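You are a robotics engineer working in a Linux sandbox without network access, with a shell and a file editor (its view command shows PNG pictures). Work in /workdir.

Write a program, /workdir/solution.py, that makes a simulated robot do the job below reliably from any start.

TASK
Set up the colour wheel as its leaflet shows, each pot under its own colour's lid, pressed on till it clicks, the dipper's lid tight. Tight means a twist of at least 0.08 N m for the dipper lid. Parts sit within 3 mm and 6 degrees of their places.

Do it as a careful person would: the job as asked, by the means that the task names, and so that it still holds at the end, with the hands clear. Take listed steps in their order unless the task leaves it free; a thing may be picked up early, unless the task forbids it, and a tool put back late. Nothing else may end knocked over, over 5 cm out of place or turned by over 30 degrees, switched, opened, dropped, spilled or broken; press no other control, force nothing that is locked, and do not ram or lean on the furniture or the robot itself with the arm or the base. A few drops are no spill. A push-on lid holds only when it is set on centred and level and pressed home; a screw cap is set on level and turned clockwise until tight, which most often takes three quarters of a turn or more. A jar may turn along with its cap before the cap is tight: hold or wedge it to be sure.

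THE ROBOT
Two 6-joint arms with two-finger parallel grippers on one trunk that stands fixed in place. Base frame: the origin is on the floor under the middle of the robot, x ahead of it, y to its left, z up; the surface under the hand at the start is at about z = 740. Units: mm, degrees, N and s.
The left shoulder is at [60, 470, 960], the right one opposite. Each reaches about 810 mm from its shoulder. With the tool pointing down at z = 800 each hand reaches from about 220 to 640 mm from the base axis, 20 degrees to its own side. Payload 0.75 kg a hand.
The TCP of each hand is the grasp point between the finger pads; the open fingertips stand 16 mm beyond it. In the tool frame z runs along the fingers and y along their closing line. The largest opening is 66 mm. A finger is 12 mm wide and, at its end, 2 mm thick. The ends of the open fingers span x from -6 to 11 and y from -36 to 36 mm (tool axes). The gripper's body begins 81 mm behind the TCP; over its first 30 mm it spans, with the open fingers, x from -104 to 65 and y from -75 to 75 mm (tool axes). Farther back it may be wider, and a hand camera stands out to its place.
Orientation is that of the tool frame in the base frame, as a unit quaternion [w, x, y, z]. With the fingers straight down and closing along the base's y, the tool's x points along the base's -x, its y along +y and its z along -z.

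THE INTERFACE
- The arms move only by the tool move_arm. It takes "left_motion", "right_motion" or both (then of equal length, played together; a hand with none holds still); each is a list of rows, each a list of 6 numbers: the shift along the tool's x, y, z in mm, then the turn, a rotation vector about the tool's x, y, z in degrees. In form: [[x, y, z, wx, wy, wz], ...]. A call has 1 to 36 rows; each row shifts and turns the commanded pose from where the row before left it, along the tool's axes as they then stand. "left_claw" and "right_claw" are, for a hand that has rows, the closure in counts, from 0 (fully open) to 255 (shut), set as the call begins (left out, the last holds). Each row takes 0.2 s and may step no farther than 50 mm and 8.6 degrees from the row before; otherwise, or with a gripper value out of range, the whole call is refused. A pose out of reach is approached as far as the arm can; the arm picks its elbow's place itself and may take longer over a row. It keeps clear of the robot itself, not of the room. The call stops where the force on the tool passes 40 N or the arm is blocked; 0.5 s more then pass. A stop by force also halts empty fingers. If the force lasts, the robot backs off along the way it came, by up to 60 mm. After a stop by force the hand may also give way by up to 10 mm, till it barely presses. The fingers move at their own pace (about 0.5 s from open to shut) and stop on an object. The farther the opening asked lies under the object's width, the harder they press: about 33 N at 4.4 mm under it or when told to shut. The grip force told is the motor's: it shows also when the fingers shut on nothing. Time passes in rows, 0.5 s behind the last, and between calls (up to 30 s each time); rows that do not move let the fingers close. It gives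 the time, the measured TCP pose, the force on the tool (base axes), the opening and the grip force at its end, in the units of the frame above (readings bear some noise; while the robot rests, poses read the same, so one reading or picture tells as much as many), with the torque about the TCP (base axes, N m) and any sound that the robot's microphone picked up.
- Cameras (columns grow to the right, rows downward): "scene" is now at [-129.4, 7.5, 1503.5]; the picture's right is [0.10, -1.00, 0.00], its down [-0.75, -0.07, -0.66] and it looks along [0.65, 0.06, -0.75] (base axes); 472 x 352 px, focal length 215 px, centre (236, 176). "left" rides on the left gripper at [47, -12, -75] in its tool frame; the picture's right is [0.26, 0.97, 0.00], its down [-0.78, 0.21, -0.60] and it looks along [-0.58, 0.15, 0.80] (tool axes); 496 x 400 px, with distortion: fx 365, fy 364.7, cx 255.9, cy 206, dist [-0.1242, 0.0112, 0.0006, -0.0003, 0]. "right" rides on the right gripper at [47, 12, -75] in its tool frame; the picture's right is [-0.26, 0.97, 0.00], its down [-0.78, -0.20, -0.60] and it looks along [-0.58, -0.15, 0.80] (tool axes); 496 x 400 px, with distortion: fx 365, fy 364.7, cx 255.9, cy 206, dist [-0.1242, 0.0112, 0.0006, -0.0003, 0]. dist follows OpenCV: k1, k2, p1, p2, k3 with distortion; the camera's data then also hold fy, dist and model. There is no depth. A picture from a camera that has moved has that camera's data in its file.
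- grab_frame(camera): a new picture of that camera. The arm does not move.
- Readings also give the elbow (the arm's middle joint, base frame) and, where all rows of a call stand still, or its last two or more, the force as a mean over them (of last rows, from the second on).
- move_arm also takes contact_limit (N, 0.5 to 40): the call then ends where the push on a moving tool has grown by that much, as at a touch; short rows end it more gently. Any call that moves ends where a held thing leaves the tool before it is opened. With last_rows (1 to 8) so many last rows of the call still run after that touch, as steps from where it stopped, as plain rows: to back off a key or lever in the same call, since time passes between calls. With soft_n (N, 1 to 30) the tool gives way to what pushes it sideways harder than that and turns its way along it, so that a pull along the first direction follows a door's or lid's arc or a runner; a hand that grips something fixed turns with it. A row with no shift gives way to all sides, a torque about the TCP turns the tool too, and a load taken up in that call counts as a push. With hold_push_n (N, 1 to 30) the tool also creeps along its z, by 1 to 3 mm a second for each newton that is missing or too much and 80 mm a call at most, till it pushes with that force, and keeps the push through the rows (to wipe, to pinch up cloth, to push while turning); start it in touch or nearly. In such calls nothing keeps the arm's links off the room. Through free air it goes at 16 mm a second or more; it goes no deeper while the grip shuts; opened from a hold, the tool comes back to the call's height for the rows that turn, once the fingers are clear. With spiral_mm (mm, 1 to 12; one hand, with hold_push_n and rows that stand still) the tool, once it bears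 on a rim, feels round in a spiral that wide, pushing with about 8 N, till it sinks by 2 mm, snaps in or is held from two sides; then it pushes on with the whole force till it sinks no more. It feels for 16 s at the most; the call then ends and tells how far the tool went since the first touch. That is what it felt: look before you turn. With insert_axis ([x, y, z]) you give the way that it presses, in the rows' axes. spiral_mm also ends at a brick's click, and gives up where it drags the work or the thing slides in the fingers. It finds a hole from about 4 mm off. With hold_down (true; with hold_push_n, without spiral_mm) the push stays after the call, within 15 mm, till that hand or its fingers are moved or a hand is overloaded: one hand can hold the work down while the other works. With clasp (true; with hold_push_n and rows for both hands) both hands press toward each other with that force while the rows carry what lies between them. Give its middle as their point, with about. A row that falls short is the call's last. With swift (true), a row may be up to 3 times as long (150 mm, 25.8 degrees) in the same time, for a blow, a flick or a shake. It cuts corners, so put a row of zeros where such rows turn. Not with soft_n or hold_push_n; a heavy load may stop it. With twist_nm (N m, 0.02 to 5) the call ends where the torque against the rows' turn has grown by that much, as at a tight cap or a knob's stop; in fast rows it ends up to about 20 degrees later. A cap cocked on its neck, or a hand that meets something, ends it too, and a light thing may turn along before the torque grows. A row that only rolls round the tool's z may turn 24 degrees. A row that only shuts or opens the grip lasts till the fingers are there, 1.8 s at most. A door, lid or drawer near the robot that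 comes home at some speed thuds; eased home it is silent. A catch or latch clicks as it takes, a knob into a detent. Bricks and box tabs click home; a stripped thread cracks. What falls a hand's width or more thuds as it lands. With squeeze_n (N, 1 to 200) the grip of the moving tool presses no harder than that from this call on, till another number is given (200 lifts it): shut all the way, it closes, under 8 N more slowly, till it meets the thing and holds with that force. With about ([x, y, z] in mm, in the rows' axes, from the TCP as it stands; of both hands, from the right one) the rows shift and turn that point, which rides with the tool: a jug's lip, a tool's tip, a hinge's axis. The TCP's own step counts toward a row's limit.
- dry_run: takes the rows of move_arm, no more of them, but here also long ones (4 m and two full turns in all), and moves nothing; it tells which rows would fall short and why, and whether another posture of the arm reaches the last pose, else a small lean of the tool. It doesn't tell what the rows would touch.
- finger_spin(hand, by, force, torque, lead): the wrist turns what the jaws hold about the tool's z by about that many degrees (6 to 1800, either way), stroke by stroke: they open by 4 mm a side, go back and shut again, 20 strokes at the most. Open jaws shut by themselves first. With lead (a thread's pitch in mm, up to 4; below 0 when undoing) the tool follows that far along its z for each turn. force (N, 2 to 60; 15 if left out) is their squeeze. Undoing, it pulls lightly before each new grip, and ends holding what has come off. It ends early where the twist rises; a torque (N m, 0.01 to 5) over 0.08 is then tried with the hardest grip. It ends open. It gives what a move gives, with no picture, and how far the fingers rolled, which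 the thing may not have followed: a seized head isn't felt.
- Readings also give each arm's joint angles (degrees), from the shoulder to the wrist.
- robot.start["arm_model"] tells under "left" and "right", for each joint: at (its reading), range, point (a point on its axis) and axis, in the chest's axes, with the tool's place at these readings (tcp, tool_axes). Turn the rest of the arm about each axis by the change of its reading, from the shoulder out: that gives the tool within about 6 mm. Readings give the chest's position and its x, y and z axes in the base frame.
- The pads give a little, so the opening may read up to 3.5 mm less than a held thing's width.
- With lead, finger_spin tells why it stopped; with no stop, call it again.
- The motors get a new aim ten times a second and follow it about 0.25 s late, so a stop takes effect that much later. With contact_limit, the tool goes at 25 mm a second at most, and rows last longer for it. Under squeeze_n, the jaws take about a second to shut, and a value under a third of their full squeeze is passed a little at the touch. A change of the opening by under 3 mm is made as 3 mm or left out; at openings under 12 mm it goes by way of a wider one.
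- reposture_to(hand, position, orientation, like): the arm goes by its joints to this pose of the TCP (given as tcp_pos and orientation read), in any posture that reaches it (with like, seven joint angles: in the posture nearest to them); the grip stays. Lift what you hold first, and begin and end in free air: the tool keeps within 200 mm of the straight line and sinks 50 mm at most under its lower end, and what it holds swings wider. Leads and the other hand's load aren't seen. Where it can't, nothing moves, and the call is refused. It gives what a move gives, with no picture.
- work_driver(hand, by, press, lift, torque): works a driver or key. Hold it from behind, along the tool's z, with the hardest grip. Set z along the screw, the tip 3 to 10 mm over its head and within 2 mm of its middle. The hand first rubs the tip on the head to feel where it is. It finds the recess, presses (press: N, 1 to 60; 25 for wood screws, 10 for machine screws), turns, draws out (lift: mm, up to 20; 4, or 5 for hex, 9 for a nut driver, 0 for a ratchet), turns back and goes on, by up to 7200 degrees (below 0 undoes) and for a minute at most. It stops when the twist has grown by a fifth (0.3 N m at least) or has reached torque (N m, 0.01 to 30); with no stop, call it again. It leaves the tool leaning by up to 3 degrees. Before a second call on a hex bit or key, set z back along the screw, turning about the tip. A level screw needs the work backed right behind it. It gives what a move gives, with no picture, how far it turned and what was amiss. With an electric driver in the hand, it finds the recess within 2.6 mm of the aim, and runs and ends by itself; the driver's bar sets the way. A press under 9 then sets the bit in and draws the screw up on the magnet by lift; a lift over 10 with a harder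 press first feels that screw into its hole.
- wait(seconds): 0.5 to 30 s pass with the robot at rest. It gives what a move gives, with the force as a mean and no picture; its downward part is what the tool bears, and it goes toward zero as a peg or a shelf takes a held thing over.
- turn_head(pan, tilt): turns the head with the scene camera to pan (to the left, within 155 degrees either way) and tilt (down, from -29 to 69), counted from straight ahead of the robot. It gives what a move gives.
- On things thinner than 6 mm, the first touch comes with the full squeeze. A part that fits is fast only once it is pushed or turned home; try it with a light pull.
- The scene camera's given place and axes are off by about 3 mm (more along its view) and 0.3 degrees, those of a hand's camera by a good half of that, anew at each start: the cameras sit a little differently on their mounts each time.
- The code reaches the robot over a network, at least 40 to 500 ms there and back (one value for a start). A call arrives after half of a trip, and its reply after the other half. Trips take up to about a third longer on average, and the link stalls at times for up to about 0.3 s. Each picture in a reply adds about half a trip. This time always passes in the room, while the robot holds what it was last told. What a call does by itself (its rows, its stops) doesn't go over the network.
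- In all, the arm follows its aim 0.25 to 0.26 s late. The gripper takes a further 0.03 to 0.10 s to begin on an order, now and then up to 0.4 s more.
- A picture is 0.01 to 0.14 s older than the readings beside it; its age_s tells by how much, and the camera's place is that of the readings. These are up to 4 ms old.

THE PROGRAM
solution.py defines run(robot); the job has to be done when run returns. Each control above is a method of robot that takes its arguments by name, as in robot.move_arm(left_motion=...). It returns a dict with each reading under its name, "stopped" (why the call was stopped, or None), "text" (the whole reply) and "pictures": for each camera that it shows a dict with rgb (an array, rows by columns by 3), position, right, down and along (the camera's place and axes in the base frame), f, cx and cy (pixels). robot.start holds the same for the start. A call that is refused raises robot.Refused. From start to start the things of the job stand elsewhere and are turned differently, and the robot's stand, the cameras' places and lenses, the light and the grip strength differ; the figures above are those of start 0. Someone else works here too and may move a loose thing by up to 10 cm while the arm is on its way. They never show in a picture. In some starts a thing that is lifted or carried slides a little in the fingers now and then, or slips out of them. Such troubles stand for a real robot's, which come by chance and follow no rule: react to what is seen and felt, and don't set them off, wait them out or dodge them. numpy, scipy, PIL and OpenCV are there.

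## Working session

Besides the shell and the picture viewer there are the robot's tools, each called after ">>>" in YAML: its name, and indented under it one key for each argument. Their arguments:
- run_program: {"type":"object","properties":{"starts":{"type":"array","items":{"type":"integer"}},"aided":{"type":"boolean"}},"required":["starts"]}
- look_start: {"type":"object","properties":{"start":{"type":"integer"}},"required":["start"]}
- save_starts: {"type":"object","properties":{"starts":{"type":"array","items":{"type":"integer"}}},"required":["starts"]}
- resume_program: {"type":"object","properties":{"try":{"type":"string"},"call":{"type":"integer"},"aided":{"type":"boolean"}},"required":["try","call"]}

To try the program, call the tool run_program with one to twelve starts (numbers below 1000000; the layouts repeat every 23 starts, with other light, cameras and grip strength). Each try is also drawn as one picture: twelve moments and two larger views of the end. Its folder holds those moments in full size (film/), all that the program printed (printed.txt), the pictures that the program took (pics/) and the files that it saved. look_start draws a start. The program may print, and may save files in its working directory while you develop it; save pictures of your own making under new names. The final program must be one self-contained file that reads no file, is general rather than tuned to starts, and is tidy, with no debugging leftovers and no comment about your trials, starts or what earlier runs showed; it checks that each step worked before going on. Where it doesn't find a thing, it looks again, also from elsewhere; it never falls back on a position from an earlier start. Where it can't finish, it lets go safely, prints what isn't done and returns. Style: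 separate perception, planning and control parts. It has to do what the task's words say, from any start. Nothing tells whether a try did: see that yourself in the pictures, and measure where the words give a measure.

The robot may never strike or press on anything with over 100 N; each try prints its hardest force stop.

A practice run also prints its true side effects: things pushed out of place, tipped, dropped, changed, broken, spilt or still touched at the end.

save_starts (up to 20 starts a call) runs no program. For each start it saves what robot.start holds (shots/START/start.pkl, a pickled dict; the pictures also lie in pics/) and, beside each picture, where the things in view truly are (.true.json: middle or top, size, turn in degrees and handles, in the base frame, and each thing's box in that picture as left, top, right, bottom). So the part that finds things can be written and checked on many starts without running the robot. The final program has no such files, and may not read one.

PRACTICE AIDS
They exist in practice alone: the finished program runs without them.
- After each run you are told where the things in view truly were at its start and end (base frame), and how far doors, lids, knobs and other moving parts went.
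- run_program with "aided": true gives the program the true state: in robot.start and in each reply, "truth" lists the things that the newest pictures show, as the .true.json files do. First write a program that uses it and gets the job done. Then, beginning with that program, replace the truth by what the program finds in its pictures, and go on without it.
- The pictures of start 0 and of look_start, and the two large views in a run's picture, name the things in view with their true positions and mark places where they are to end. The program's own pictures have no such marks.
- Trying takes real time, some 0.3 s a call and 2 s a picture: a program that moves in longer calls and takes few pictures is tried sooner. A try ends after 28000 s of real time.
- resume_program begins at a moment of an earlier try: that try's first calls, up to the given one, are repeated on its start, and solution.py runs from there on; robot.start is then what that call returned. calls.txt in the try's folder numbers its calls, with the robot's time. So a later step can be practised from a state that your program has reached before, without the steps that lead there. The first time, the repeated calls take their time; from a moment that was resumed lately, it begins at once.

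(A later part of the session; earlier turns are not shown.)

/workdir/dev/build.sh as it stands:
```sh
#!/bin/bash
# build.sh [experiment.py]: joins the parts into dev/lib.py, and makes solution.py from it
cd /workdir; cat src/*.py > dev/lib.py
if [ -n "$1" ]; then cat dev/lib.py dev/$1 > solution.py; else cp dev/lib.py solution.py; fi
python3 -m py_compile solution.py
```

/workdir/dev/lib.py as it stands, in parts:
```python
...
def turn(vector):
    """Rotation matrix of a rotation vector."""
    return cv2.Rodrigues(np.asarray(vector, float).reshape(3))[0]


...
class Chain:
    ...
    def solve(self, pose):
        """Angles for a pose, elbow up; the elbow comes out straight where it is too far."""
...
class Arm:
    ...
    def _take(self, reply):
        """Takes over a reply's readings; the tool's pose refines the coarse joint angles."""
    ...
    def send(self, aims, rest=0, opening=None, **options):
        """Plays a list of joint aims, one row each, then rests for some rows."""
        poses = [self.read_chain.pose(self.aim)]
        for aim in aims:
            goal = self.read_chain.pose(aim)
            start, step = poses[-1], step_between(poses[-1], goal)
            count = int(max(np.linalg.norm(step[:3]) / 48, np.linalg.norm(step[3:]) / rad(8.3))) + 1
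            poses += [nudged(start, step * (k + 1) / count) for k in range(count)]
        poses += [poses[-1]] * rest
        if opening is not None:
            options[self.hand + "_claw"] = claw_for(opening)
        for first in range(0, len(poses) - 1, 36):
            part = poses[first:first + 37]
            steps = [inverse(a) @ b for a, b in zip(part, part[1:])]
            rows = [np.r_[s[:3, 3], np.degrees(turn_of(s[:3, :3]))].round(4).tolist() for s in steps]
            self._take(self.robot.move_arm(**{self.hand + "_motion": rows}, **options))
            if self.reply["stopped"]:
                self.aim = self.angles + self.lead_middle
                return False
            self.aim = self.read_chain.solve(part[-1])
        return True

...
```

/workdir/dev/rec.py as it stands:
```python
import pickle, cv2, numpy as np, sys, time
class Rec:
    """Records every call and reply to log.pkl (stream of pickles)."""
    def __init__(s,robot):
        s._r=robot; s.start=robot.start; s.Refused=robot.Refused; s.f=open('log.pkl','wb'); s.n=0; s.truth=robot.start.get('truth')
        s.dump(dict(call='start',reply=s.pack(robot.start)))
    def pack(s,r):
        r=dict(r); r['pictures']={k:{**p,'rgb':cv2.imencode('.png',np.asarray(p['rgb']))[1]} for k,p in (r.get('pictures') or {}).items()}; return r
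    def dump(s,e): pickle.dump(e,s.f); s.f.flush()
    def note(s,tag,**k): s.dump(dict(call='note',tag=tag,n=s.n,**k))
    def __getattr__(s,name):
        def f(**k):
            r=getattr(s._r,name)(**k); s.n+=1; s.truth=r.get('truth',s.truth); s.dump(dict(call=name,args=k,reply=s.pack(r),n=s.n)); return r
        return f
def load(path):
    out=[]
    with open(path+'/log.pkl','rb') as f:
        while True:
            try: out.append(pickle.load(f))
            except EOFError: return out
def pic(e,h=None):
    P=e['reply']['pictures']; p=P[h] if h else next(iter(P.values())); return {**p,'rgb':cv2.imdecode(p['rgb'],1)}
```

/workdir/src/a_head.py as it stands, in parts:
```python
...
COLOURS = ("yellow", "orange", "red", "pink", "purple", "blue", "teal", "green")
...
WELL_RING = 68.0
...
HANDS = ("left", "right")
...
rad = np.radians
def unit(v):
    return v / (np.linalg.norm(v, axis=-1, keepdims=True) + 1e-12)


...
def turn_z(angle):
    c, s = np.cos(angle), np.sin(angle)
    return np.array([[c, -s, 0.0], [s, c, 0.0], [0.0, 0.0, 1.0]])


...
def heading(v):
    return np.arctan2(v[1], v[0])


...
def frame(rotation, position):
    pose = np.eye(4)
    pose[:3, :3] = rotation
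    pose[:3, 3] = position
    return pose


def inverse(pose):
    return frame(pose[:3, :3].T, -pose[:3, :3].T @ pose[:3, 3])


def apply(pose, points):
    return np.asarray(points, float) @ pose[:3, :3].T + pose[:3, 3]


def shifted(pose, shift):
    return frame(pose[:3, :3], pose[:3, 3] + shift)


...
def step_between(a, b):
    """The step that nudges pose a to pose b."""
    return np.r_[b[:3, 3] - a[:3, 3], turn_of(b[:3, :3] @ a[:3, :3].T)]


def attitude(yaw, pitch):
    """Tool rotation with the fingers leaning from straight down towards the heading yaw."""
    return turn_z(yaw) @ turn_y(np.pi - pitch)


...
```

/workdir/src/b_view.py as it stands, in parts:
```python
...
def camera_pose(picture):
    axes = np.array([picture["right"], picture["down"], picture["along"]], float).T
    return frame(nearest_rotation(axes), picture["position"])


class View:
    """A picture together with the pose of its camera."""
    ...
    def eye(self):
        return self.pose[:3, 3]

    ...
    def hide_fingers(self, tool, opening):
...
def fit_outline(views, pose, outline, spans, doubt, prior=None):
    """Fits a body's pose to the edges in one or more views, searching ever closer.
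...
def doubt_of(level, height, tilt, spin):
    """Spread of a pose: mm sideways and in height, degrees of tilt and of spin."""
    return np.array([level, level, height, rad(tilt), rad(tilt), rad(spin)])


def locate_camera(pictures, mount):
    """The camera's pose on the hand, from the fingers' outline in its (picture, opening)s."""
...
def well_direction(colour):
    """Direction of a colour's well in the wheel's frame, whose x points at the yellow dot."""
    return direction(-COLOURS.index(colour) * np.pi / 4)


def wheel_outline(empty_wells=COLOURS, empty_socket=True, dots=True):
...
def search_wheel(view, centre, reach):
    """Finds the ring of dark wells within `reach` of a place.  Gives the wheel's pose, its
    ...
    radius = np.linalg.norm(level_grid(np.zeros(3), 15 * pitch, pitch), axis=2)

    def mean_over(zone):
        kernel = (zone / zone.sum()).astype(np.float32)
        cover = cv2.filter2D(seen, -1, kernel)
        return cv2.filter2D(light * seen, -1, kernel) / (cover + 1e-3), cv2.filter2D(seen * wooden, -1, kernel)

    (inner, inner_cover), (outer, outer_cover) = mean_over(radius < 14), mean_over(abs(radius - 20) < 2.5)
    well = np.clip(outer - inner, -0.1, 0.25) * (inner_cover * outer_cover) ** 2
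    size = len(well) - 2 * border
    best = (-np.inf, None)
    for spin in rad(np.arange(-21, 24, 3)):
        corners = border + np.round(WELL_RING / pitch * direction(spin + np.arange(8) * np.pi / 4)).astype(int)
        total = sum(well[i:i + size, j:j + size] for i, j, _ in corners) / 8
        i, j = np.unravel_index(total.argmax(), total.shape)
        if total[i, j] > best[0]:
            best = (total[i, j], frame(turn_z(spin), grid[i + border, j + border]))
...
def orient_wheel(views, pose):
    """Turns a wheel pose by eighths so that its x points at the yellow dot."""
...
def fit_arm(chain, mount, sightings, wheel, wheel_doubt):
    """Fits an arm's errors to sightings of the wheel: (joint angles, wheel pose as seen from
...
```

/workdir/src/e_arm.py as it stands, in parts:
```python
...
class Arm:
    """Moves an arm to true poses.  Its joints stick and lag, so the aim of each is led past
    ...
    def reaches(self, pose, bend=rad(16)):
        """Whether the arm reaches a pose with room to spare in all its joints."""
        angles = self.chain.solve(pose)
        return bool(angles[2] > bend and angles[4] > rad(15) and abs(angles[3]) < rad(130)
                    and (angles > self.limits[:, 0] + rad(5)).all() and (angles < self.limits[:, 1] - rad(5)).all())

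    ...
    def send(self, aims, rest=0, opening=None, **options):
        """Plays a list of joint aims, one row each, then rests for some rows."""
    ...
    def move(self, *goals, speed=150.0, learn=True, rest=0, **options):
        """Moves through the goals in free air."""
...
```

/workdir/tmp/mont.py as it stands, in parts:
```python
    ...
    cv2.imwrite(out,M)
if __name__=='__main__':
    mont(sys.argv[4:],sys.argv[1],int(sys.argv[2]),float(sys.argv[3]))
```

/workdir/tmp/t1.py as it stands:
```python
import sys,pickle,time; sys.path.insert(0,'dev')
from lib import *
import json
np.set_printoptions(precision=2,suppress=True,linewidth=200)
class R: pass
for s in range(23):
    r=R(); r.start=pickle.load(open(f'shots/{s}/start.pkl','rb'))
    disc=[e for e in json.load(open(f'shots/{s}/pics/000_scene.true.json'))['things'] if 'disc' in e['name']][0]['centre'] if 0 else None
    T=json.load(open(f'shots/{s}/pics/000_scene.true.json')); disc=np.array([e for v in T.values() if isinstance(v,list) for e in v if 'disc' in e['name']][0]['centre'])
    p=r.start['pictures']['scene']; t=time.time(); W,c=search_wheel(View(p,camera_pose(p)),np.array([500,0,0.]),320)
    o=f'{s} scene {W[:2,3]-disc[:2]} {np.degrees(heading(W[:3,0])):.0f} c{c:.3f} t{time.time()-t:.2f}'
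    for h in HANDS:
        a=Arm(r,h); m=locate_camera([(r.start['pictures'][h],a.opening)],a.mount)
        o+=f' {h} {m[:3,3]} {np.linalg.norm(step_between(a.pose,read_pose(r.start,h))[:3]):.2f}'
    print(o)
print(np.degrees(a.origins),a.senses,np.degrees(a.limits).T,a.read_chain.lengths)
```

View /workdir/tmp/a.png

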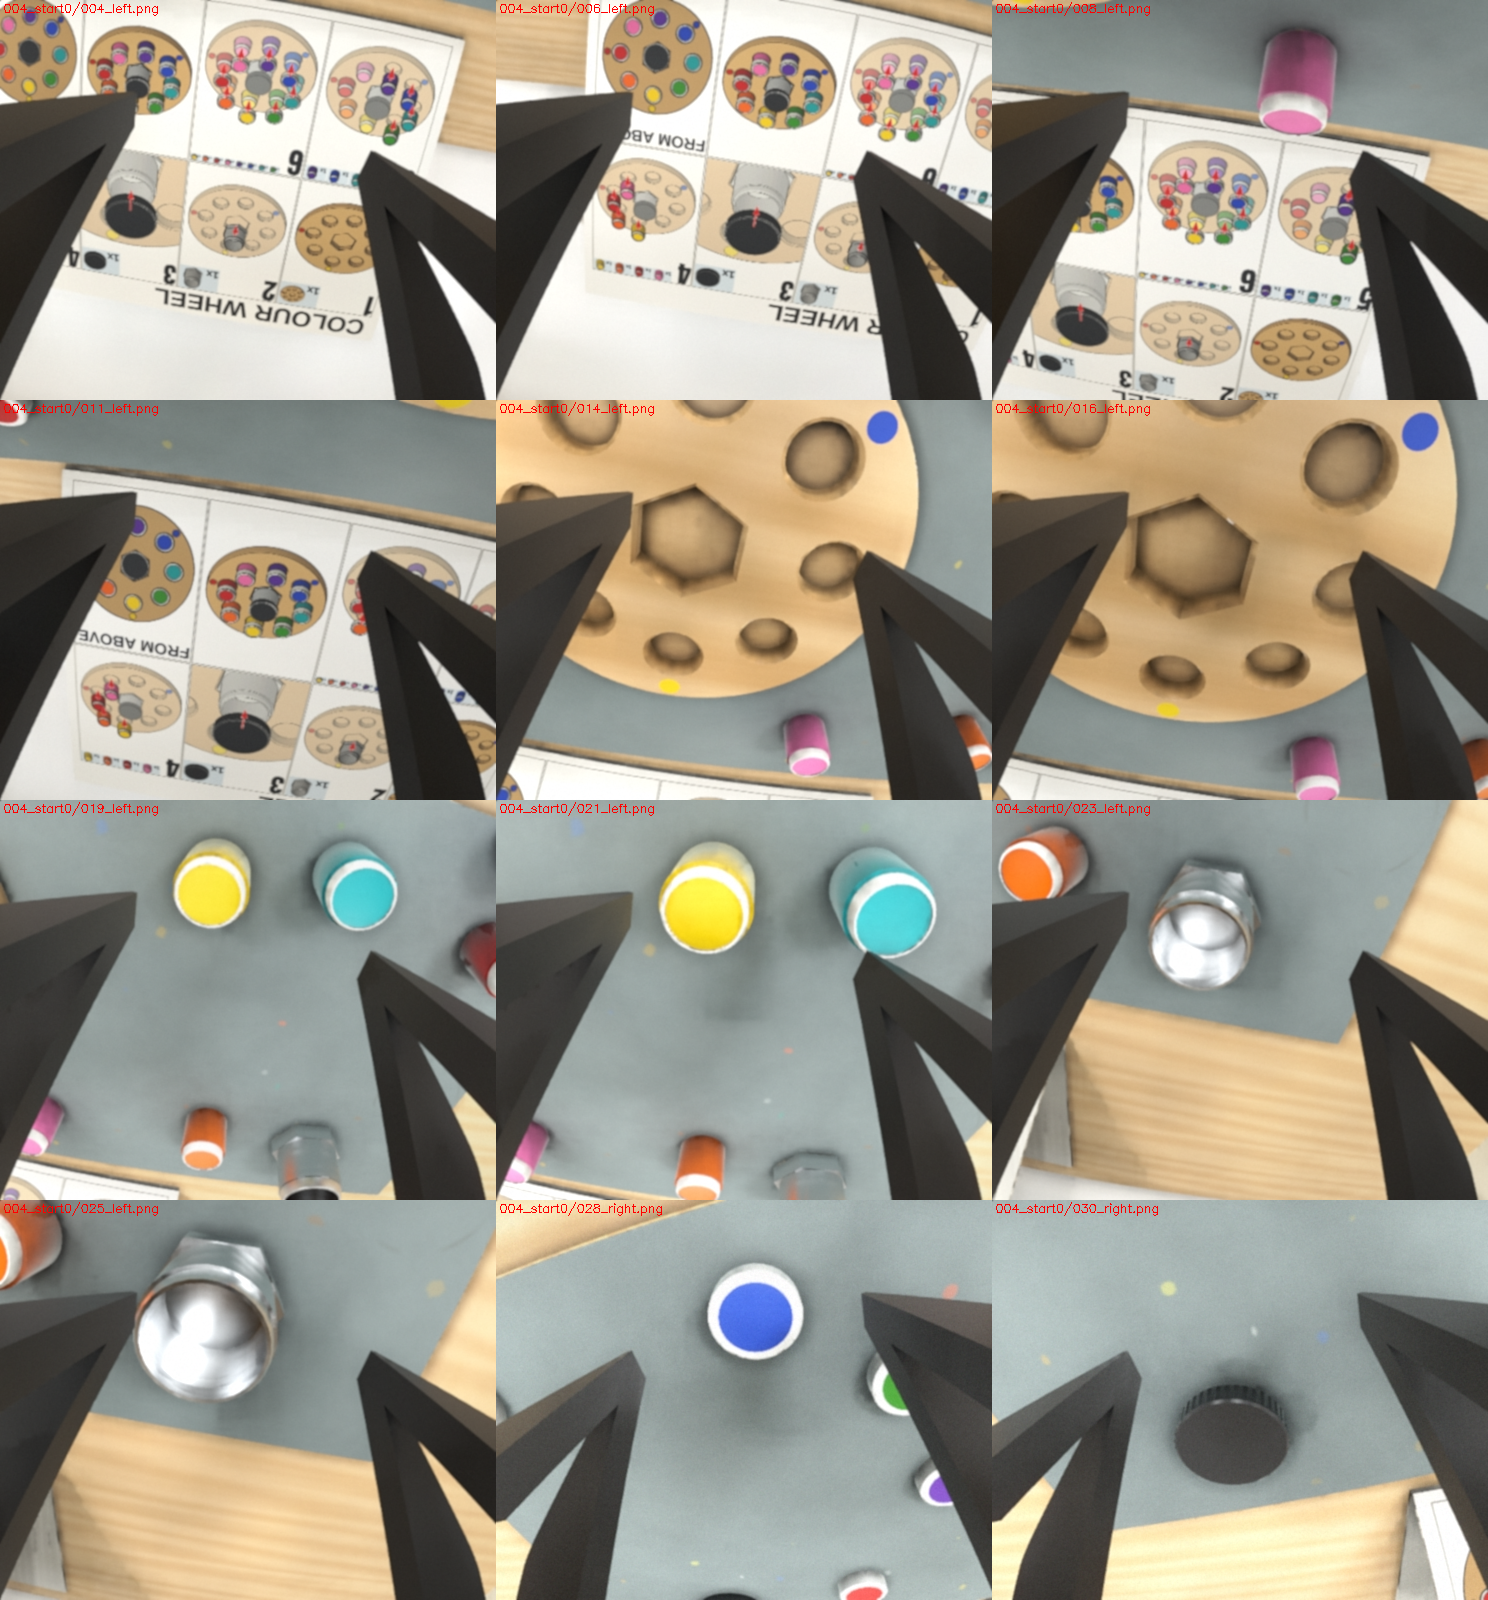

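```bash
cd /workdir && sed -i 's/well = np.clip(outer - inner, -0.1, 0.25)/well = np.tanh(2 * (outer - inner))/' src/b_view.py && cat > dev/x_cal.py <<'EOF'


import sys, time
sys.path.insert(0, '/workdir/dev')
from rec import Rec
np.set_printoptions(precision=2, suppress=True, linewidth=200)

def azimuth_to(arm, point):
    return heading(point - arm.chain.shoulder)

def viewpoint(arm, target, distance, yaw=0.0, pitch=0.0, roll=0.0, high=0.15):
    sight = unit(arm.mount[:3, :3] @ [0.0, -high, 1.0])
    spot = arm.mount[:3, 3] + distance * sight
    for extra in rad(np.arange(0, 50, 2)):
        rotation = attitude(azimuth_to(arm, target) + yaw, pitch + extra) @ turn_z(roll)
        pose = frame(rotation, target - rotation @ spot)
        if arm.reaches(pose):
            return pose

def park(arm):
    return frame(attitude(0.0, 0.0), arm.chain.shoulder + [230, 0, -10])

CAL = ((300, 0, -10, 0), (240, 35, 5, 0), (330, 30, 0, 35), (220, 0, 12, -30), (250, -35, 5, 0),
       (330, -30, 0, -35), (210, 0, 12, 30), (250, 0, 22, 0), (175, 0, 5, 0))

def calibrate(robot, arm, wheel, doubt):
    pictures, sightings = [], []
    for k, (d, yaw, pitch, roll) in enumerate(CAL):
        goal = viewpoint(arm, wheel[:3, 3], d, rad(yaw), rad(pitch), rad(roll))
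        arm.move(goal, speed=200.0, rest=1)
        picture = arm.picture()
        pictures.append((picture, arm.opening))
        if k == 0:
            arm.mount = locate_camera([(robot.start["pictures"][arm.hand], 66.0)] + pictures, arm.mount)
        view = View(picture, arm.pose @ arm.mount)
        view.hide_fingers(arm.pose, arm.opening)
        guess = wheel
        if k == 0:
            guess, contrast = search_wheel(view, wheel[:3, 3], 70)
            guess = fit_outline([view], guess, wheel_outline(empty_socket=False, dots=False), (14, 10, 6, 4), doubt_of(10, 10, 5, 5)).pose
            guess = orient_wheel([view], guess)
        fit = fit_outline([view], guess, wheel_outline(), (14, 8, 5, 3, 2), doubt_of(10, 10, 5, 5))
        sightings.append((arm.angles, inverse(view.pose) @ fit.pose))
        if k == 0:
            mount = arm.mount
            prior = frame(turn_z(heading(fit.pose[:3, 0])), wheel[:3, 3]) if doubt[5] > 0.05 else wheel
        t = time.time()
        arm.chain, arm.mount, wheel = fit_arm(arm.read_chain, mount, sightings, prior, doubt)
        s = step_between(guess, fit.pose)
        e = step_between(goal, view.pose @ inverse(mount))
        print(arm.hand, k, 'z', goal[2, 3].round(), 'fit', fit.in_view, fit.matched, 'innov', s[:3], np.degrees(s[3:]), 'wheel', wheel[:3, 3], np.degrees(heading(wheel[:3, 0])).round(1), 'ctl', e[:3], round(time.time() - t, 2))
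    res = np.array([step_between(wheel, arm.chain.pose(a) @ arm.mount @ s) for a, s in sightings])
    print('rms', res[:, :3].std(0), np.degrees(res[:, 3:]).std(0), 'zeros', np.degrees(arm.chain.zeros), arm.chain.shoulder - arm.read_chain.shoulder)
    return wheel

def run(robot):
    robot = Rec(robot)
    arms = {h: Arm(robot, h) for h in HANDS}
    p = robot.start["pictures"]["scene"]
    wheel, c = search_wheel(View(p, camera_pose(p)), np.array([500, 0, 0.]), 320)
    print('scene', wheel[:3, 3], c)
    for a in arms.values():
        a.move(park(a), speed=220.0)
    robot.grab_frame(camera="scene")
    doubt = doubt_of(8, 0.2, 0.05, 10)
    for h, a in arms.items():
        wheel = calibrate(robot, a, wheel, doubt)
        doubt = doubt_of(0.3, 0.2, 0.05, 0.1)
        rng = np.random.default_rng(1)
        for k in range(6):
            point = apply(wheel, WELL_RING * well_direction(COLOURS[rng.integers(8)])) + [0, 0, 60]
            for pitch in range(10, 50, 2):
                goal = frame(attitude(azimuth_to(a, point), rad(pitch)), point)
                if a.reaches(goal, rad(25)): break
            a.move(shifted(goal, [0, 0, 40]), goal, rest=1)
            out = [a.pose[:3, 3] - point]
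            for j in range(4):
                a.move(goal, speed=40., rest=1); out.append(a.pose[:3, 3] - point)
            g2 = shifted(goal, [0, 0, -20])
            a.move(g2, speed=30., rest=1); out.append(a.pose[:3, 3] - g2[:3, 3])
            print(pitch, *[o.round(1) for o in out])
            a.move(shifted(goal, [0, 0, 40]))
        print('lead', np.degrees(a.lead_middle), np.degrees(a.lead_half))
        a.move(park(a), speed=220.0)
EOF
dev/build.sh x_cal.py && python3 tmp/t1.py | cut -c1-70 | head -24
```

```text
0 scene [-2.5  3. ] 0 c0.800 t0.13 left [ 46.66 -11.25 -75.73] 0.12 ri
1 scene [-1.  2.] 0 c0.826 t0.11 left [ 47.27 -12.61 -75.82] 0.06 righ
2 scene [-1.  -4.5] 0 c0.870 t0.11 left [ 49.67 -12.37 -76.43] 0.12 ri
3 scene [ 0.5 -0.5] 0 c0.794 t0.10 left [ 47.22 -12.78 -75.58] 0.06 ri
4 scene [ 2.  -0.5] 0 c0.762 t0.10 left [ 48.29 -13.52 -78.48] 0.06 ri
5 scene [-4.   0.5] 0 c0.813 t0.10 left [ 47.78 -12.02 -75.59] 0.08 ri
6 scene [ 9.5 -1. ] 0 c0.742 t0.10 left [ 48.78 -12.87 -77.06] 0.02 ri
7 scene [ 3.  -6.5] 0 c0.834 t0.10 left [ 45.19 -12.36 -73.91] 0.07 ri
8 scene [-5.5 -3. ] 0 c0.745 t0.10 left [ 47.56 -11.37 -78.21] 0.05 ri
9 scene [2.5 0. ] 0 c0.784 t0.10 left [ 47.79 -11.86 -75.34] 0.06 righ
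10 scene [5. 3.] 0 c0.761 t0.10 left [ 49.92 -13.29 -75.85] 0.05 right
11 scene [-2.5  2.5] 0 c0.811 t0.10 left [ 47.39 -12.81 -76.6 ] 0.05 r
12 scene [-1.5 -4. ] 0 c0.709 t0.10 left [ 48.32 -14.91 -74.79] 0.06 r
13 scene [ 3.5 -2. ] 0 c0.656 t0.10 left [ 46.96 -13.28 -75.89] 0.02 r
14 scene [3.5 0. ] 0 c0.834 t0.10 left [ 48.22 -13.56 -75.34] 0.06 rig
15 scene [-4.  -2.5] 0 c0.705 t0.10 left [ 45.41 -13.44 -75.3 ] 0.08 r
16 scene [-1.  0.] 0 c0.828 t0.10 left [ 48.53 -11.67 -77.3 ] 0.06 rig
17 scene [-13.    2.5] 0 c0.788 t0.10 left [ 45.   -10.74 -73.12] 0.05
18 scene [-7.   5.5] 0 c0.849 t0.10 left [ 47.43 -13.79 -77.06] 0.13 r
19 scene [-1.5 -1.5] 0 c0.863 t0.10 left [ 46.67 -11.71 -77.08] 0.13 r
20 scene [8.  3.5] 0 c0.734 t0.10 left [ 47.74 -14.29 -73.44] 0.10 rig
21 scene [-2. -1.] 0 c0.820 t0.10 left [ 46.3  -11.8  -73.07] 0.08 rig
22 scene [-10.    3.5] 0 c0.796 t0.10 left [ 45.89 -12.1  -75.69] 0.23
[  0.03  11.23 -11.23  -0.03  -0.04   0.06] [1. 1. 1. 1. 1. 1.] [[-174
```

>>> run_program:
  starts: [0]

```text
start 0: the program ran to its end; ended at 182 s after 125 calls; force stops 0; side effects: none; picture: runs/007_start0/film.png
truly, at the start (base frame, mm): colour wheel disc middle [510.0, 60.0, 760.0], turned -90.0 degrees; yellow paint pot middle [450.0, 260.0, 769.0], turned -123.0 degrees; orange paint pot middle [628.0, 281.0, 769.0], turned -147.0 degrees; red paint pot middle [454.0, 404.0, 769.0], turned -104.0 degrees; pink paint pot middle [653.0, 107.0, 769.0], turned -71.0 degrees; purple paint pot middle [399.0, 198.0, 769.0], turned -167.0 degrees; blue paint pot middle [400.0, 396.0, 769.0], turned 170.0 degrees; teal paint pot middle [438.0, 317.0, 769.0], turned 11.0 degrees; green paint pot middle [344.0, 302.0, 757.0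], turned 43.0 degrees; water dipper middle [639.0, 360.0, 777.0], turned 64.0 degrees; yellow pot lid middle [326.0, -266.0, 745.0], turned -18.0 degrees; orange pot lid middle [443.0, -296.0, 757.0], turned 68.0 degrees; red pot lid middle [645.0, -132.0, 757.0], turned -36.0 degrees; pink pot lid middle [388.0, -81.0, 753.0], turned 71.0 degrees; purple pot lid middle [542.0, -81.0, 757.0], turned 103.0 degrees; blue pot lid middle [433.0, -156.0, 757.0], turned -90.0 degrees
truly, at the end (base frame, mm): colour wheel disc middle [510.0, 60.0, 760.0], turned -90.0 degrees; yellow paint pot middle [450.0, 260.0, 769.0], turned -123.0 degrees; orange paint pot middle [628.0, 281.0, 769.0], turned -147.0 degrees; red paint pot middle [454.0, 404.0, 769.0], turned -104.0 degrees; pink paint pot middle [653.0, 107.0, 769.0], turned -71.0 degrees; purple paint pot middle [399.0, 198.0, 769.0], turned -167.0 degrees; blue paint pot middle [400.0, 396.0, 769.0], turned 170.0 degrees; teal paint pot middle [438.0, 317.0, 769.0], turned 11.0 degrees; green paint pot middle [344.0, 302.0, 757.0], turned 43.0 degrees; water dipper middle [639.0, 360.0, 777.0], turned 64.0 degrees; yellow pot lid middle [326.0, -266.0, 745.0], turned -18.0 degrees; orange pot lid middle [443.0, -296.0, 757.0], turned 68.0 degrees; red pot lid middle [645.0, -132.0, 757.0], turned -36.0 degrees; pink pot lid middle [388.0, -81.0, 753.0], turned 71.0 degrees; purple pot lid middle [542.0, -81.0, 757.0], turned 103.0 degrees; blue pot lid middle [433.0, -156.0, 757.0], turned -90.0 degrees
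 [1.3 1.2 1.1] [-2.1 -0.2 -1.9] [-1.4 -0.2 -1.5] [ 0.8 -1.5  1.2] [0.7 0.3 3. ] [ 1.7 -0.7  2.3]
10 [-0.6  0.6 -0.6] [-1.8  1.2 -3.9] [ 0.4 -0.1 -2.2] [0.3 0.5 1.2] [-1.1  0.9 -2.8] [-0.7 -1.1 -3.1]
22 [ 0.  -5.9  4.4] [-0.6  1.6 -4.6] [-1.8  2.3 -6.4] [-0.4  1.1 -0.8] [ 1.7 -0.8  7. ] [0.6 0.5 1.1]
28 [-2.1 -2.7  1.7] [-0.2 -0.2  0.6] [-0.6  1.4 -2.9] [-0.5  1.9 -2.9] [ 0.6  1.3 -0.1] [ 0.7  2.1 -2.5]
lead [ 0.02 -1.41  0.94  0.17 -0.92  0.03] [0.24 0.87 0.45 0.07 0.2  0.11]
right 0 z 947.0 fit 527 415 innov [ 0.23  0.1  -0.35] [ 0.07 -0.11 -0.04] wheel [509.76  60.36 769.01] 0.4 ctl [-2.4  -0.33 -1.31] 0.03
right 1 z 886.0 fit 472 392 innov [ 0.32 -0.69 -0.01] [-0.07 -0.31 -0.18] wheel [509.75  60.36 769.01] 0.4 ctl [-4.63  2.7  -1.04] 0.05
right 2 z 975.0 fit 539 447 innov [ 0.21  0.12 -0.2 ] [-0.02  0.16  0.02] wheel [509.75  60.36 769.01] 0.4 ctl [ 1.78  0.29 -6.66] 0.07
right 3 z 872.0 fit 455 376 innov [ 0.31 -0.24 -0.11] [-0.1  -0.02 -0.16] wheel [509.74  60.37 769.01] 0.3 ctl [-1.42 -0.2   2.86] 0.08
right 4 z 886.0 fit 501 373 innov [ 0.84 -0.5  -0.52] [-0.12  0.05  0.02] wheel [509.74  60.38 769.01] 0.3 ctl [2.62 1.06 3.7 ] 0.12
right 5 z 971.0 fit 549 445 innov [-0.05  0.38  0.17] [0.07 0.08 0.07] wheel [509.74  60.38 769.01] 0.3 ctl [-0.28 -0.04 -5.2 ] 0.12
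right 6 z 865.0 fit 465 362 innov [ 0.17 -0.32 -0.29] [0.   0.08 0.01] wheel [509.74  60.38 769.01] 0.3 ctl [ 1.67 -0.29  4.31] 0.13
right 7 z 877.0 fit 489 394 innov [-0.34 -0.65  0.52] [-0.12 -0.21 -0.14] wheel [509.73  60.38 769.01] 0.3 ctl [ 0.23  0.29 -0.26] 0.15
right 8 z 835.0 fit 409 314 innov [-0.11  0.24 -0.21] [-0.04 -0.1  -0.08] wheel [509.73  60.38 769.01] 0.3 ctl [-1.33 -0.73  1.75] 0.18
rms [0.2  0.15 0.16] [0.07 0.1  0.07] zeros [ 0.2   0.05 -0.25  0.01  0.47 -0.17] [ 2.24 -1.93 -0.83]
12 [1.  2.4 5.8] [-0.9  0.1 -1.6] [-1.2 -0.4 -2. ] [0.9 0.8 1.9] [1.  0.9 2.1] [ 2.   1.4 -0.4]
20 [-2.7  1.2  3. ] [ 1.  -2.6 -2.8] [ 2.1 -0.6 -0.5] [ 1.1 -0.8 -0.2] [ 0.7 -0.9  0.4] [0.2 1.7 1.4]
48 [-0.3 -0.   2. ] [-0.4  0.3 -2.3] [ 2.3  3.5 17.7] [-0.5 -1.5 -8.1] [-0.1 -1.1 -2. ] [-0.7 -0.7 11.3]
48 [ -5.3 -13.2  22.9] [-10.1 -10.1  10.1] [-10.3  -9.3   2.4] [-10.1  -9.3   2.7] [ -9.8 -10.5   3.5] [-9.2 -9.9 11.7]
48 [ -1.6  -8.9 -10.6] [ -3.8  -4.9 -11.3] [-1.7 -0.4 -2.6] [0.5 1.2 9.4] [-0.6  0.1 -3.5] [0.5 0.9 5.7]
32 [-2.4 -0.8 -6.4] [0.9 0.9 8.3] [-2.7 -2.9 -9.5] [1.6 1.6 6.8] [2.5 3.5 8.4] [ -5.1  -4.7 -15.8]
lead [-0.01  4.26 -1.01  0.04 -4.15 -0.44] [0.15 1.5  0.05 0.13 0.05 0.18]
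```

```bash
cd /workdir && cat runs/007_start0/printed.txt | head -20; cat > tmp/c1.py <<'EOF'
import sys; sys.path.insert(0,'dev')
from lib import *
from rec import load
np.set_printoptions(precision=2,suppress=True,linewidth=220)
class R: pass
def replay(run,hand):
    L=load(run); r=R(); r.start=L[0]['reply']
    from rec import pic
    r.start={**r.start,'pictures':{h:pic(L[0],h) for h in HANDS}}
    a=Arm(r,hand); cmd=a.read_chain.pose(a.angles); out=[]
    for e in L[1:]:
        if e['call']=='move_arm' and hand+'_motion' in e['args']:
            rows=e['args'][hand+'_motion']
            for row in rows: cmd=cmd@frame(turn(rad(row[3:])),row[:3])
            a._take(e['reply']); out.append((e['n'],len(rows),a.read_chain.solve(cmd),a.angles.copy(),e['reply']))
    return a,out
if __name__=='__main__':
    a,out=replay(sys.argv[1],sys.argv[2])
    prev=out[0]
    for o in out:
        n,k,c,q,r=o
        print(n,k,'dcmd',np.degrees(c-prev[2]),'dq',np.degrees(q-prev[3]),'q-c',np.degrees(q-c),r['stopped'],r['t'],np.array(r[a.hand+'_force']))
        prev=o
EOF
python3 tmp/c1.py runs/007_start0 left
```

```text
scene [507.5  63.  769. ] 0.80017596
left 0 z 967.0 fit 544 404 innov [ 0.2  -0.06 -0.4 ] [-0.05 -0.15  0.05] wheel [511.43  59.59 769.  ] 2.7 ctl [ 1.46  0.03 -0.91] 0.02
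left 1 z 899.0 fit 470 359 innov [-2.45 -0.75 -0.61] [-0.79  0.21  0.14] wheel [511.38  58.77 769.  ] -0.3 ctl [-0.21 -0.02 -6.19] 0.05
left 2 z 984.0 fit 557 450 innov [-0.39 -0.34  1.12] [ 0.24 -0.01 -0.01] wheel [510.65  59.58 769.  ] 0.1 ctl [-1.11 -1.42 -2.09] 0.06
left 3 z 877.0 fit 462 357 innov [0.04 0.35 0.15] [-0.06 -0.11 -0.01] wheel [510.36  60.01 769.  ] 0.3 ctl [ 0.61 -0.56  9.62] 0.07
left 4 z 907.0 fit 485 402 innov [-0.04  0.08  0.05] [ 0.43 -0.1  -0.13] wheel [510.39  59.86 769.01] 0.4 ctl [-1.07 -0.42 -1.47] 0.1
left 5 z 984.0 fit 554 414 innov [0.01 0.07 0.17] [0.03 0.03 0.05] wheel [510.35  59.89 769.01] 0.4 ctl [-0.78  3.28 -6.99] 0.13
left 6 z 866.0 fit 431 357 innov [ 0.06 -0.41 -0.05] [ 0.08 -0.05 -0.05] wheel [510.37  59.75 769.  ] 0.4 ctl [ 0.9  -1.41  5.5 ] 0.12
left 7 z 878.0 fit 514 414 innov [-0.07  0.36  0.32] [-0.11 -0.07  0.03] wheel [510.25  59.9  769.  ] 0.4 ctl [-1.03 -0.57 -0.95] 0.14
left 8 z 844.0 fit 398 305 innov [-0.33  0.16 -0.5 ] [-0.03  0.03 -0.07] wheel [509.76  60.35 769.01] 0.4 ctl [-1.7   0.44  1.  ] 0.15
rms [0.13 0.18 0.25] [0.15 0.06 0.05] zeros [ 0.09 -0.32  0.19 -0.18 -0.08  2.16] [-0.22  0.26 -1.3 ]
10 [0.6 1.2 0.3] [ 1.1  0.4 -1.4] [-0.3  1.  -1.4] [-0.5  0.  -1.1] [-0.6 -0.  -0.9] [ 0.5 -1.1  0.2]
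10 [0.7 1.5 4.3] [-1.1  0.5 -0.3] [-0.7 -0.3 -0.2] [ 0.2 -1.3  0. ] [ 1.1 -1.3  3.3] [-0.   1.4 -1.1]
10 [1.3 1.2 1.1] [-2.1 -0.2 -1.9] [-1.4 -0.2 -1.5] [ 0.8 -1.5  1.2] [0.7 0.3 3. ] [ 1.7 -0.7  2.3]
10 [-0.6  0.6 -0.6] [-1.8  1.2 -3.9] [ 0.4 -0.1 -2.2] [0.3 0.5 1.2] [-1.1  0.9 -2.8] [-0.7 -1.1 -3.1]
22 [ 0.  -5.9  4.4] [-0.6  1.6 -4.6] [-1.8  2.3 -6.4] [-0.4  1.1 -0.8] [ 1.7 -0.8  7. ] [0.6 0.5 1.1]
28 [-2.1 -2.7  1.7] [-0.2 -0.2  0.6] [-0.6  1.4 -2.9] [-0.5  1.9 -2.9] [ 0.6  1.3 -0.1] [ 0.7  2.1 -2.5]
lead [ 0.02 -1.41  0.94  0.17 -0.92  0.03] [0.24 0.87 0.45 0.07 0.2  0.11]
right 0 z 947.0 fit 527 415 innov [ 0.23  0.1  -0.35] [ 0.07 -0.11 -0.04] wheel [509.76  60.36 769.01] 0.4 ctl [-2.4  -0.33 -1.31] 0.03
right 1 z 886.0 fit 472 392 innov [ 0.32 -0.69 -0.01] [-0.07 -0.31 -0.18] wheel [509.75  60.36 769.01] 0.4 ctl [-4.63  2.7  -1.04] 0.05
1 10 dcmd [0. 0. 0. 0. 0. 0.] dq [0. 0. 0. 0. 0. 0.] q-c [ 0.3   0.55 -0.09 -1.06  0.13  0.53] None 2.7 [ 3.1 -0.7  0.3]
4 14 dcmd [-45.46  69.41 -99.99   0.46  37.65  -3.01] dq [ -45.38   69.82 -101.81    1.44   38.8    -3.89] q-c [ 0.38  0.97 -1.91 -0.08  1.27 -0.35] None 9.1 [-7.1  7.4 -2.3]
6 10 dcmd [ -4.49  -4.15  20.57   3.89 -25.98 -39.86] dq [ -4.57  -3.99  21.49   3.85 -26.74 -38.89] q-c [ 0.3   1.12 -0.99 -0.12  0.51  0.61] None 11.9 [ 1.9 -1.5  0.7]
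8 8 dcmd [  4.94 -13.89   6.71  -3.98  10.1   42.58] dq [  4.37 -13.8    7.23  -3.77   9.55  41.61] q-c [-0.26  1.21 -0.48  0.09 -0.04 -0.35] None 14.3 [ 5.8 -6.9  1.1]
10 10 dcmd [ -2.5    5.16  13.25   1.14 -30.21 -37.9 ] dq [ -2.01   3.8   13.03   0.94 -29.6  -37.22] q-c [ 0.23 -0.15 -0.7  -0.11  0.57  0.32] None 17.2 [0.5 0.3 1.5]
12 12 dcmd [ 9.42  1.55 -8.46 -4.43 15.81 76.14] dq [ 8.92  1.98 -8.23 -4.42 15.38 75.44] q-c [-0.27  0.29 -0.48 -0.11  0.15 -0.37] None 20.4 [-0.4  1.  -0.1]
14 8 dcmd [ -9.05  -5.25  -7.24   3.34  15.46 -49.91] dq [ -8.37  -4.4   -6.22   3.31  15.3  -48.87] q-c [ 0.41  1.14  0.54 -0.14 -0.01  0.66] None 22.8 [ 0.2 -0.1 -2. ]
16 8 dcmd [  6.05   2.95  19.98  -0.51 -34.68  41.43] dq [  5.44   1.51  19.11  -0.4  -34.5   40.23] q-c [-0.2  -0.31 -0.33 -0.03  0.17 -0.53] None 25.2 [ 0.4 -1.2  1.2]
18 8 dcmd [ -4.56 -14.3   22.93   2.16 -19.09 -36.04] dq [ -4.12 -13.07  23.2    1.96 -19.42 -35.51] q-c [ 0.23  0.93 -0.05 -0.24 -0.16 -0.  ] None 27.6 [ 4.1 -3.6 -0.1]
20 6 dcmd [  2.12  27.93 -44.49  -1.63  34.34   3.66] dq [  1.64  26.58 -43.71  -1.58  34.39   3.41] q-c [-0.25 -0.43  0.73 -0.2  -0.1  -0.25] None 29.6 [-5.5  4.2  0.6]
22 8 dcmd [ -5.87   8.15 -11.46   0.1   -1.3    0.81] dq [ -5.26   8.22 -12.19   0.11  -1.08   1.19] q-c [ 0.36 -0.37 -0.01 -0.19  0.12  0.13] None 32.1 [-1.3  2.6  1.1]
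23 2 dcmd [-0.06  0.03 -0.63 -0.13 -0.08 -0.73] dq [-0.04  0.22 -0.08  0.1  -0.31 -0.59] q-c [ 0.38 -0.18  0.54  0.03 -0.11  0.26] None 33.0 [-1.7  2.4  1.1]
24 2 dcmd [-0.04 -1.22  0.61 -0.1   0.22  0.44] dq [-0.07 -0.01 -0.04  0.02  0.46 -0.09] q-c [ 0.35  1.03 -0.11  0.15  0.12 -0.26] None 34.0 [ 4.3 -4.7 -1.6]
25 2 dcmd [-0.   -0.1   0.05 -0.11 -0.22  0.13] dq [-0.04 -0.03  0.01 -0.13 -0.15  0.1 ] q-c [ 0.32  1.11 -0.16  0.12  0.19 -0.28] None 35.0 [ 2.7 -4.2 -1.5]
26 2 dcmd [ 0.57 -0.09  0.05 -0.02 -0.07  0.06] dq [-0.01 -0.02  0.   -0.    0.01  0.22] q-c [-0.26  1.18 -0.2   0.15  0.28 -0.13] None 35.9 [ 4.  -5.2 -0.3]
27 5 dcmd [ 0.02  2.55  1.31 -0.02 -2.69 -0.51] dq [ 0.06  1.91 -0.08 -0.16 -1.72 -0.06] q-c [-0.22  0.54 -1.59  0.01  1.26  0.33] None 37.5 [-2.4  1.5  0.6]
28 4 dcmd [ 0.   -4.62 -5.76  0.26  8.55 -0.04] dq [ 0.22 -2.88 -4.89  0.09  7.91  0.04] q-c [-0.01  2.28 -0.73 -0.16  0.61  0.41] None 38.9 [ 0.6 -0.6 -3.2]
29 7 dcmd [  1.68  -9.85  29.52  -0.   -18.14  -0.05] dq [  1.61 -12.53  29.94   0.08 -18.54  -0.42] q-c [-0.08 -0.4  -0.32 -0.08  0.21  0.05] None 40.8 [ 0.5 -0.5  1.6]
30 2 dcmd [-0.61  0.62 -1.14 -0.18  0.67  0.56] dq [-0.21  0.88 -0.82 -0.    0.86  0.32] q-c [ 0.32 -0.14 -0.    0.1   0.4  -0.19] None 41.8 [-4.3  5.   0.9]
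31 2 dcmd [ 0.53  0.04 -0.11 -0.03 -0.2   0.  ] dq [-0.02  0.01 -0.04 -0.01 -0.19  0.06] q-c [-0.23 -0.17  0.07  0.12  0.41 -0.14] None 42.8 [-3.8  2.9  1. ]
32 2 dcmd [ 0.05  0.04 -0.09 -0.02  0.16 -0.37] dq [ 0.04  0.3  -0.61 -0.16  0.35 -0.1 ] q-c [-0.24  0.1  -0.45 -0.02  0.6   0.14] None 43.7 [-4.3  4.   0.3]
33 2 dcmd [ 0.03 -1.88  0.73  0.27 -0.21 -0.  ] dq [ 0.05 -0.55  0.43  0.07 -0.49  0.01] q-c [-0.22  1.43 -0.75 -0.22  0.32  0.15] None 44.7 [ 5.8 -5.3 -1.2]
34 7 dcmd [ 0.    3.53  0.84  0.02 -2.47  0.  ] dq [ 0.02  1.82  1.57  0.29 -2.98 -0.29] q-c [-0.2  -0.28 -0.03  0.04 -0.18 -0.15] None 46.6 [-1.6  1.7  0.9]
35 5 dcmd [-0.54 -6.22 -4.06 -0.26  8.53  0.37] dq [-0.   -4.3  -4.09 -0.59  8.89  0.49] q-c [ 0.34  1.64 -0.06 -0.29  0.17 -0.02] None 48.2 [ 0.2  0.1 -2.2]
36 9 dcmd [10.32  5.46  1.13  0.27 -4.94 -0.4 ] dq [ 9.98  3.46  1.09  0.24 -5.12 -0.17] q-c [-0.   -0.36 -0.09 -0.33 -0.01  0.21] None 50.6 [-0.1  0.7  1.9]
37 2 dcmd [-0.6   0.13 -0.23  0.08  0.2  -0.  ] dq [-0.32  0.29  0.01  0.02  0.34 -0.1 ] q-c [ 0.27 -0.2   0.14 -0.39  0.13  0.11] None 51.5 [-4.4  4.2  1.3]
38 2 dcmd [ 0.49 -1.85 -0.12  0.07 -0.15  0.28] dq [-0.01 -0.02 -0.02  0.15 -0.13 -0.03] q-c [-0.22  1.63  0.23 -0.31  0.16 -0.2 ] None 52.5 [ 0.4 -0.8 -1.9]
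39 2 dcmd [ 0.08 -0.05 -0.1  -0.2   0.    0.08] dq [ 0.06 -0.1  -0.3  -0.08 -0.21  0.22] q-c [-0.24  1.58  0.03 -0.19 -0.05 -0.06] None 53.5 [ 3.  -2.  -2.9]
40 2 dcmd [ 0.04  0.    0.28  0.18  0.1  -0.36] dq [ 0.13 -0.24  0.05  0.01  0.43 -0.05] q-c [-0.14  1.34 -0.2  -0.37  0.27  0.26] None 54.4 [ 0.9  0.4 -0.7]
41 7 dcmd [-0.5   3.54  0.89  0.02 -2.76 -0.02] dq [-0.02  1.96  0.55 -0.02 -2.64 -0.06] q-c [ 0.34 -0.24 -0.54 -0.4   0.4   0.22] None 56.4 [0.  0.  1.1]
42 5 dcmd [-0.03 -6.4  -3.64  0.02  8.2   0.  ] dq [-0.03 -4.43 -3.18 -0.01  7.91 -0.02] q-c [ 0.34  1.73 -0.08 -0.43  0.11  0.2 ] None 58.0 [ 0.4 -0.3 -2.7]
43 7 dcmd [  1.73  18.13 -22.9    0.04   6.79   0.32] dq [  1.2   15.92 -22.58   0.23   6.62   0.14] q-c [-0.2  -0.48  0.23 -0.24 -0.06  0.02] None 59.9 [ 1.5 -0.8  1.4]
44 2 dcmd [ 0.03  0.18 -0.52 -0.25  0.32 -0.35] dq [ 0.05  0.31 -0.01 -0.23  0.19 -0.02] q-c [-0.18 -0.35  0.75 -0.22 -0.18  0.36] None 60.9 [-8.8  5.6  0.1]
45 2 dcmd [-0.   -0.   -0.42  0.15  0.12 -0.07] dq [ 0.03  0.91 -2.13 -0.01  1.25  0.02] q-c [-0.14  0.56 -0.95 -0.38  0.95  0.44] None 61.8 [-7.6  5.1  0.5]
46 2 dcmd [-0.5  -2.    0.89  0.04 -0.62 -0.08] dq [-0.   -1.42  2.23  0.12 -1.65 -0.22] q-c [ 0.36  1.13  0.38 -0.3  -0.08  0.3 ] None 62.8 [ 8.7 -6.7 -0.9]
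47 2 dcmd [-0.02  2.1  -0.44 -0.16  0.36  0.38] dq [-0.04  0.86 -1.   -0.01  1.07  0.02] q-c [ 0.34 -0.11 -0.19 -0.16  0.63 -0.06] None 63.8 [-4.8  5.2  0.7]
48 6 dcmd [-0.    1.02  1.62 -0.02 -2.98  0.02] dq [-0.12  2.04 -0.11 -0.03 -1.79  0.06] q-c [ 0.22  0.91 -1.91 -0.17  1.83 -0.03] None 65.5 [-7.5  5.7  0. ]
49 5 dcmd [ 0.51 -4.71 -5.78 -0.    8.66  0.  ] dq [ 0.06 -3.1  -5.51 -0.05  7.89  0.1 ] q-c [-0.23  2.52 -1.65 -0.22  1.06  0.07] None 67.1 [ 3.7 -3.5 -1.8]
50 7 dcmd [ -2.83   5.08   2.94   0.13 -18.7   -0.3 ] dq [ -2.68   3.88   1.11   0.08 -17.57  -0.38] q-c [-0.08  1.32 -3.48 -0.27  2.18 -0.  ] None 69.1 [ 0.9 -0.2  1.5]
51 4 dcmd [ 0.64 -1.66  1.23 -0.14 -0.48  0.4 ] dq [ 0.48 -0.69  2.91  0.   -1.49  0.02] q-c [-0.24  2.29 -1.8  -0.13  1.18 -0.38] None 70.4 [ 9.4 -7.7 -1.5]
52 2 dcmd [-0.39  1.29 -1.35 -0.03  0.99  0.18] dq [ 0.01 -0.01  0.29 -0.1   0.07  0.35] q-c [ 0.16  0.99 -0.16 -0.2   0.26 -0.21] None 71.4 [ 2.3 -2.5 -0.7]
53 4 dcmd [-0.05  0.05 -0.85  0.13  0.44 -0.35] dq [-0.01 -0.02 -0.96  0.01  0.63  0.01] q-c [ 0.2   0.92 -0.27 -0.31  0.45  0.15] None 72.8 [-3.2  3.5 -0.3]
54 2 dcmd [-0.05  0.08 -0.23  0.04  0.03 -0.06] dq [-0.02 -0.06 -1.23  0.01  0.67  0.01] q-c [ 0.22  0.78 -1.27 -0.35  1.09  0.21] None 73.7 [-3.8  3.1  0.8]
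55 8 dcmd [-0.02  1.45  2.8   0.02 -3.51 -0.04] dq [ 0.01  1.16  2.69  0.09 -3.71 -0.09] q-c [ 0.25  0.48 -1.38 -0.28  0.9   0.16] None 75.9 [ 2.5 -0.3  1. ]
56 5 dcmd [-0.03 -4.25 -6.88 -0.14  9.36  0.  ] dq [-0.13 -1.83 -7.61  0.01  9.78 -0.14] q-c [ 0.14  2.9  -2.11 -0.14  1.32  0.03] None 77.5 [ 3.7 -3.3 -1.8]
57 7 dcmd [ -4.19   2.51   8.18  -0.06 -14.75   0.35] dq [ -4.44   0.16   8.61  -0.09 -15.06   0.16] q-c [-0.1   0.55 -1.68 -0.17  1.02 -0.17] None 79.5 [ 0.7 -1.6 -0.2]
58 2 dcmd [ 0.47  0.16 -0.31  0.16  0.2   0.  ] dq [ 0.17  0.08  0.04  0.41 -0.01  0.06] q-c [-0.41  0.46 -1.33  0.08  0.81 -0.11] None 80.5 [0.6 0.7 2.4]
59 2 dcmd [ 0.07  0.11 -0.17 -0.28  0.14 -0.37] dq [ 0.14  0.14  0.27 -0.23 -0.01 -0.31] q-c [-0.34  0.49 -0.89  0.12  0.66 -0.06] None 81.5 [-4.3  3.4  0.5]
60 2 dcmd [-0.    0.02 -0.35 -0.09  0.15  0.41] dq [ 0.13  0.   -0.01 -0.39  0.09  0.35] q-c [-0.22  0.47 -0.56 -0.18  0.61 -0.12] None 82.4 [-4.9  4.8 -0.1]
61 2 dcmd [-0.34  0.02 -0.34  0.24  0.09 -0.29] dq [-0.    0.05 -0.6   0.11  0.34 -0.01] q-c [ 0.12  0.5  -0.82 -0.32  0.87  0.16] None 83.4 [-6.2  5.8  0.6]
62 5 dcmd [-0.1   1.49  1.63  0.1  -2.8  -0.07] dq [ 0.02  1.72  0.9   0.17 -2.44 -0.03] q-c [ 0.24  0.74 -1.54 -0.24  1.24  0.2 ] None 85.0 [-3.7  5.   1.1]
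63 5 dcmd [-0.08 -5.69 -5.12  0.    8.3  -0.02] dq [-0.08 -4.3  -3.9   0.11  7.71 -0.2 ] q-c [ 0.24  2.13 -0.32 -0.13  0.65  0.03] None 86.5 [ 1.4  0.6 -3.4]
64 15 dcmd [ 42.98 -77.43  95.41  -0.02  11.     0.3 ] dq [ 42.44 -79.45  95.73  -0.77  10.23   0.44] q-c [-0.3   0.11  0.   -0.88 -0.13  0.17] None 90.1 [ 3.3 -0.4  0.5]
```

```bash
cd /workdir && cat > dev/x_id.py <<'EOF'


import sys, time
sys.path.insert(0, '/workdir/dev')
from rec import Rec
np.set_printoptions(precision=2, suppress=True, linewidth=200)

def run(robot):
    robot = Rec(robot)
    a = Arm(robot, "left")
    b = Arm(robot, "right")
    b.move(frame(attitude(0.0, 0.0), b.chain.shoulder + [230, 0, -10]), speed=220.)
    point = np.array([510, 60, 860.])
    goal = frame(attitude(heading(point - a.chain.shoulder), rad(20)), point)
    a.move(goal, learn=False)
    robot.note('zero')
    for k in range(8):
        a.send([a.aim])
    for j in (0, 1, 2, 3, 4, 5):
        robot.note('stair%d' % j)
        a.send([a.aim - rad(2) * np.eye(6)[j]])
        a.send([a.aim + rad(2) * np.eye(6)[j]])
        for k in range(12):
            a.send([a.aim + rad(0.06) * np.eye(6)[j]])
    robot.note('repeat')
    home = a.aim.copy()
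    for k in range(10):
        a.send([home + rad(1.0) * np.array([1, -2, -1, 1, 1, 1]) * s for s in (1, 2, 2, 1.5, 1, 0.5, 0)], rest=2)
    robot.note('repeat slow')
    for k in range(6):
        a.send([home + rad(1.0) * np.array([1, -2, -1, 1, 1, 1]) * s for s in (1, 2, 2, *np.linspace(1.5, 0, 20))], rest=2)
EOF
dev/build.sh x_id.py
```

```text
(no output)
```

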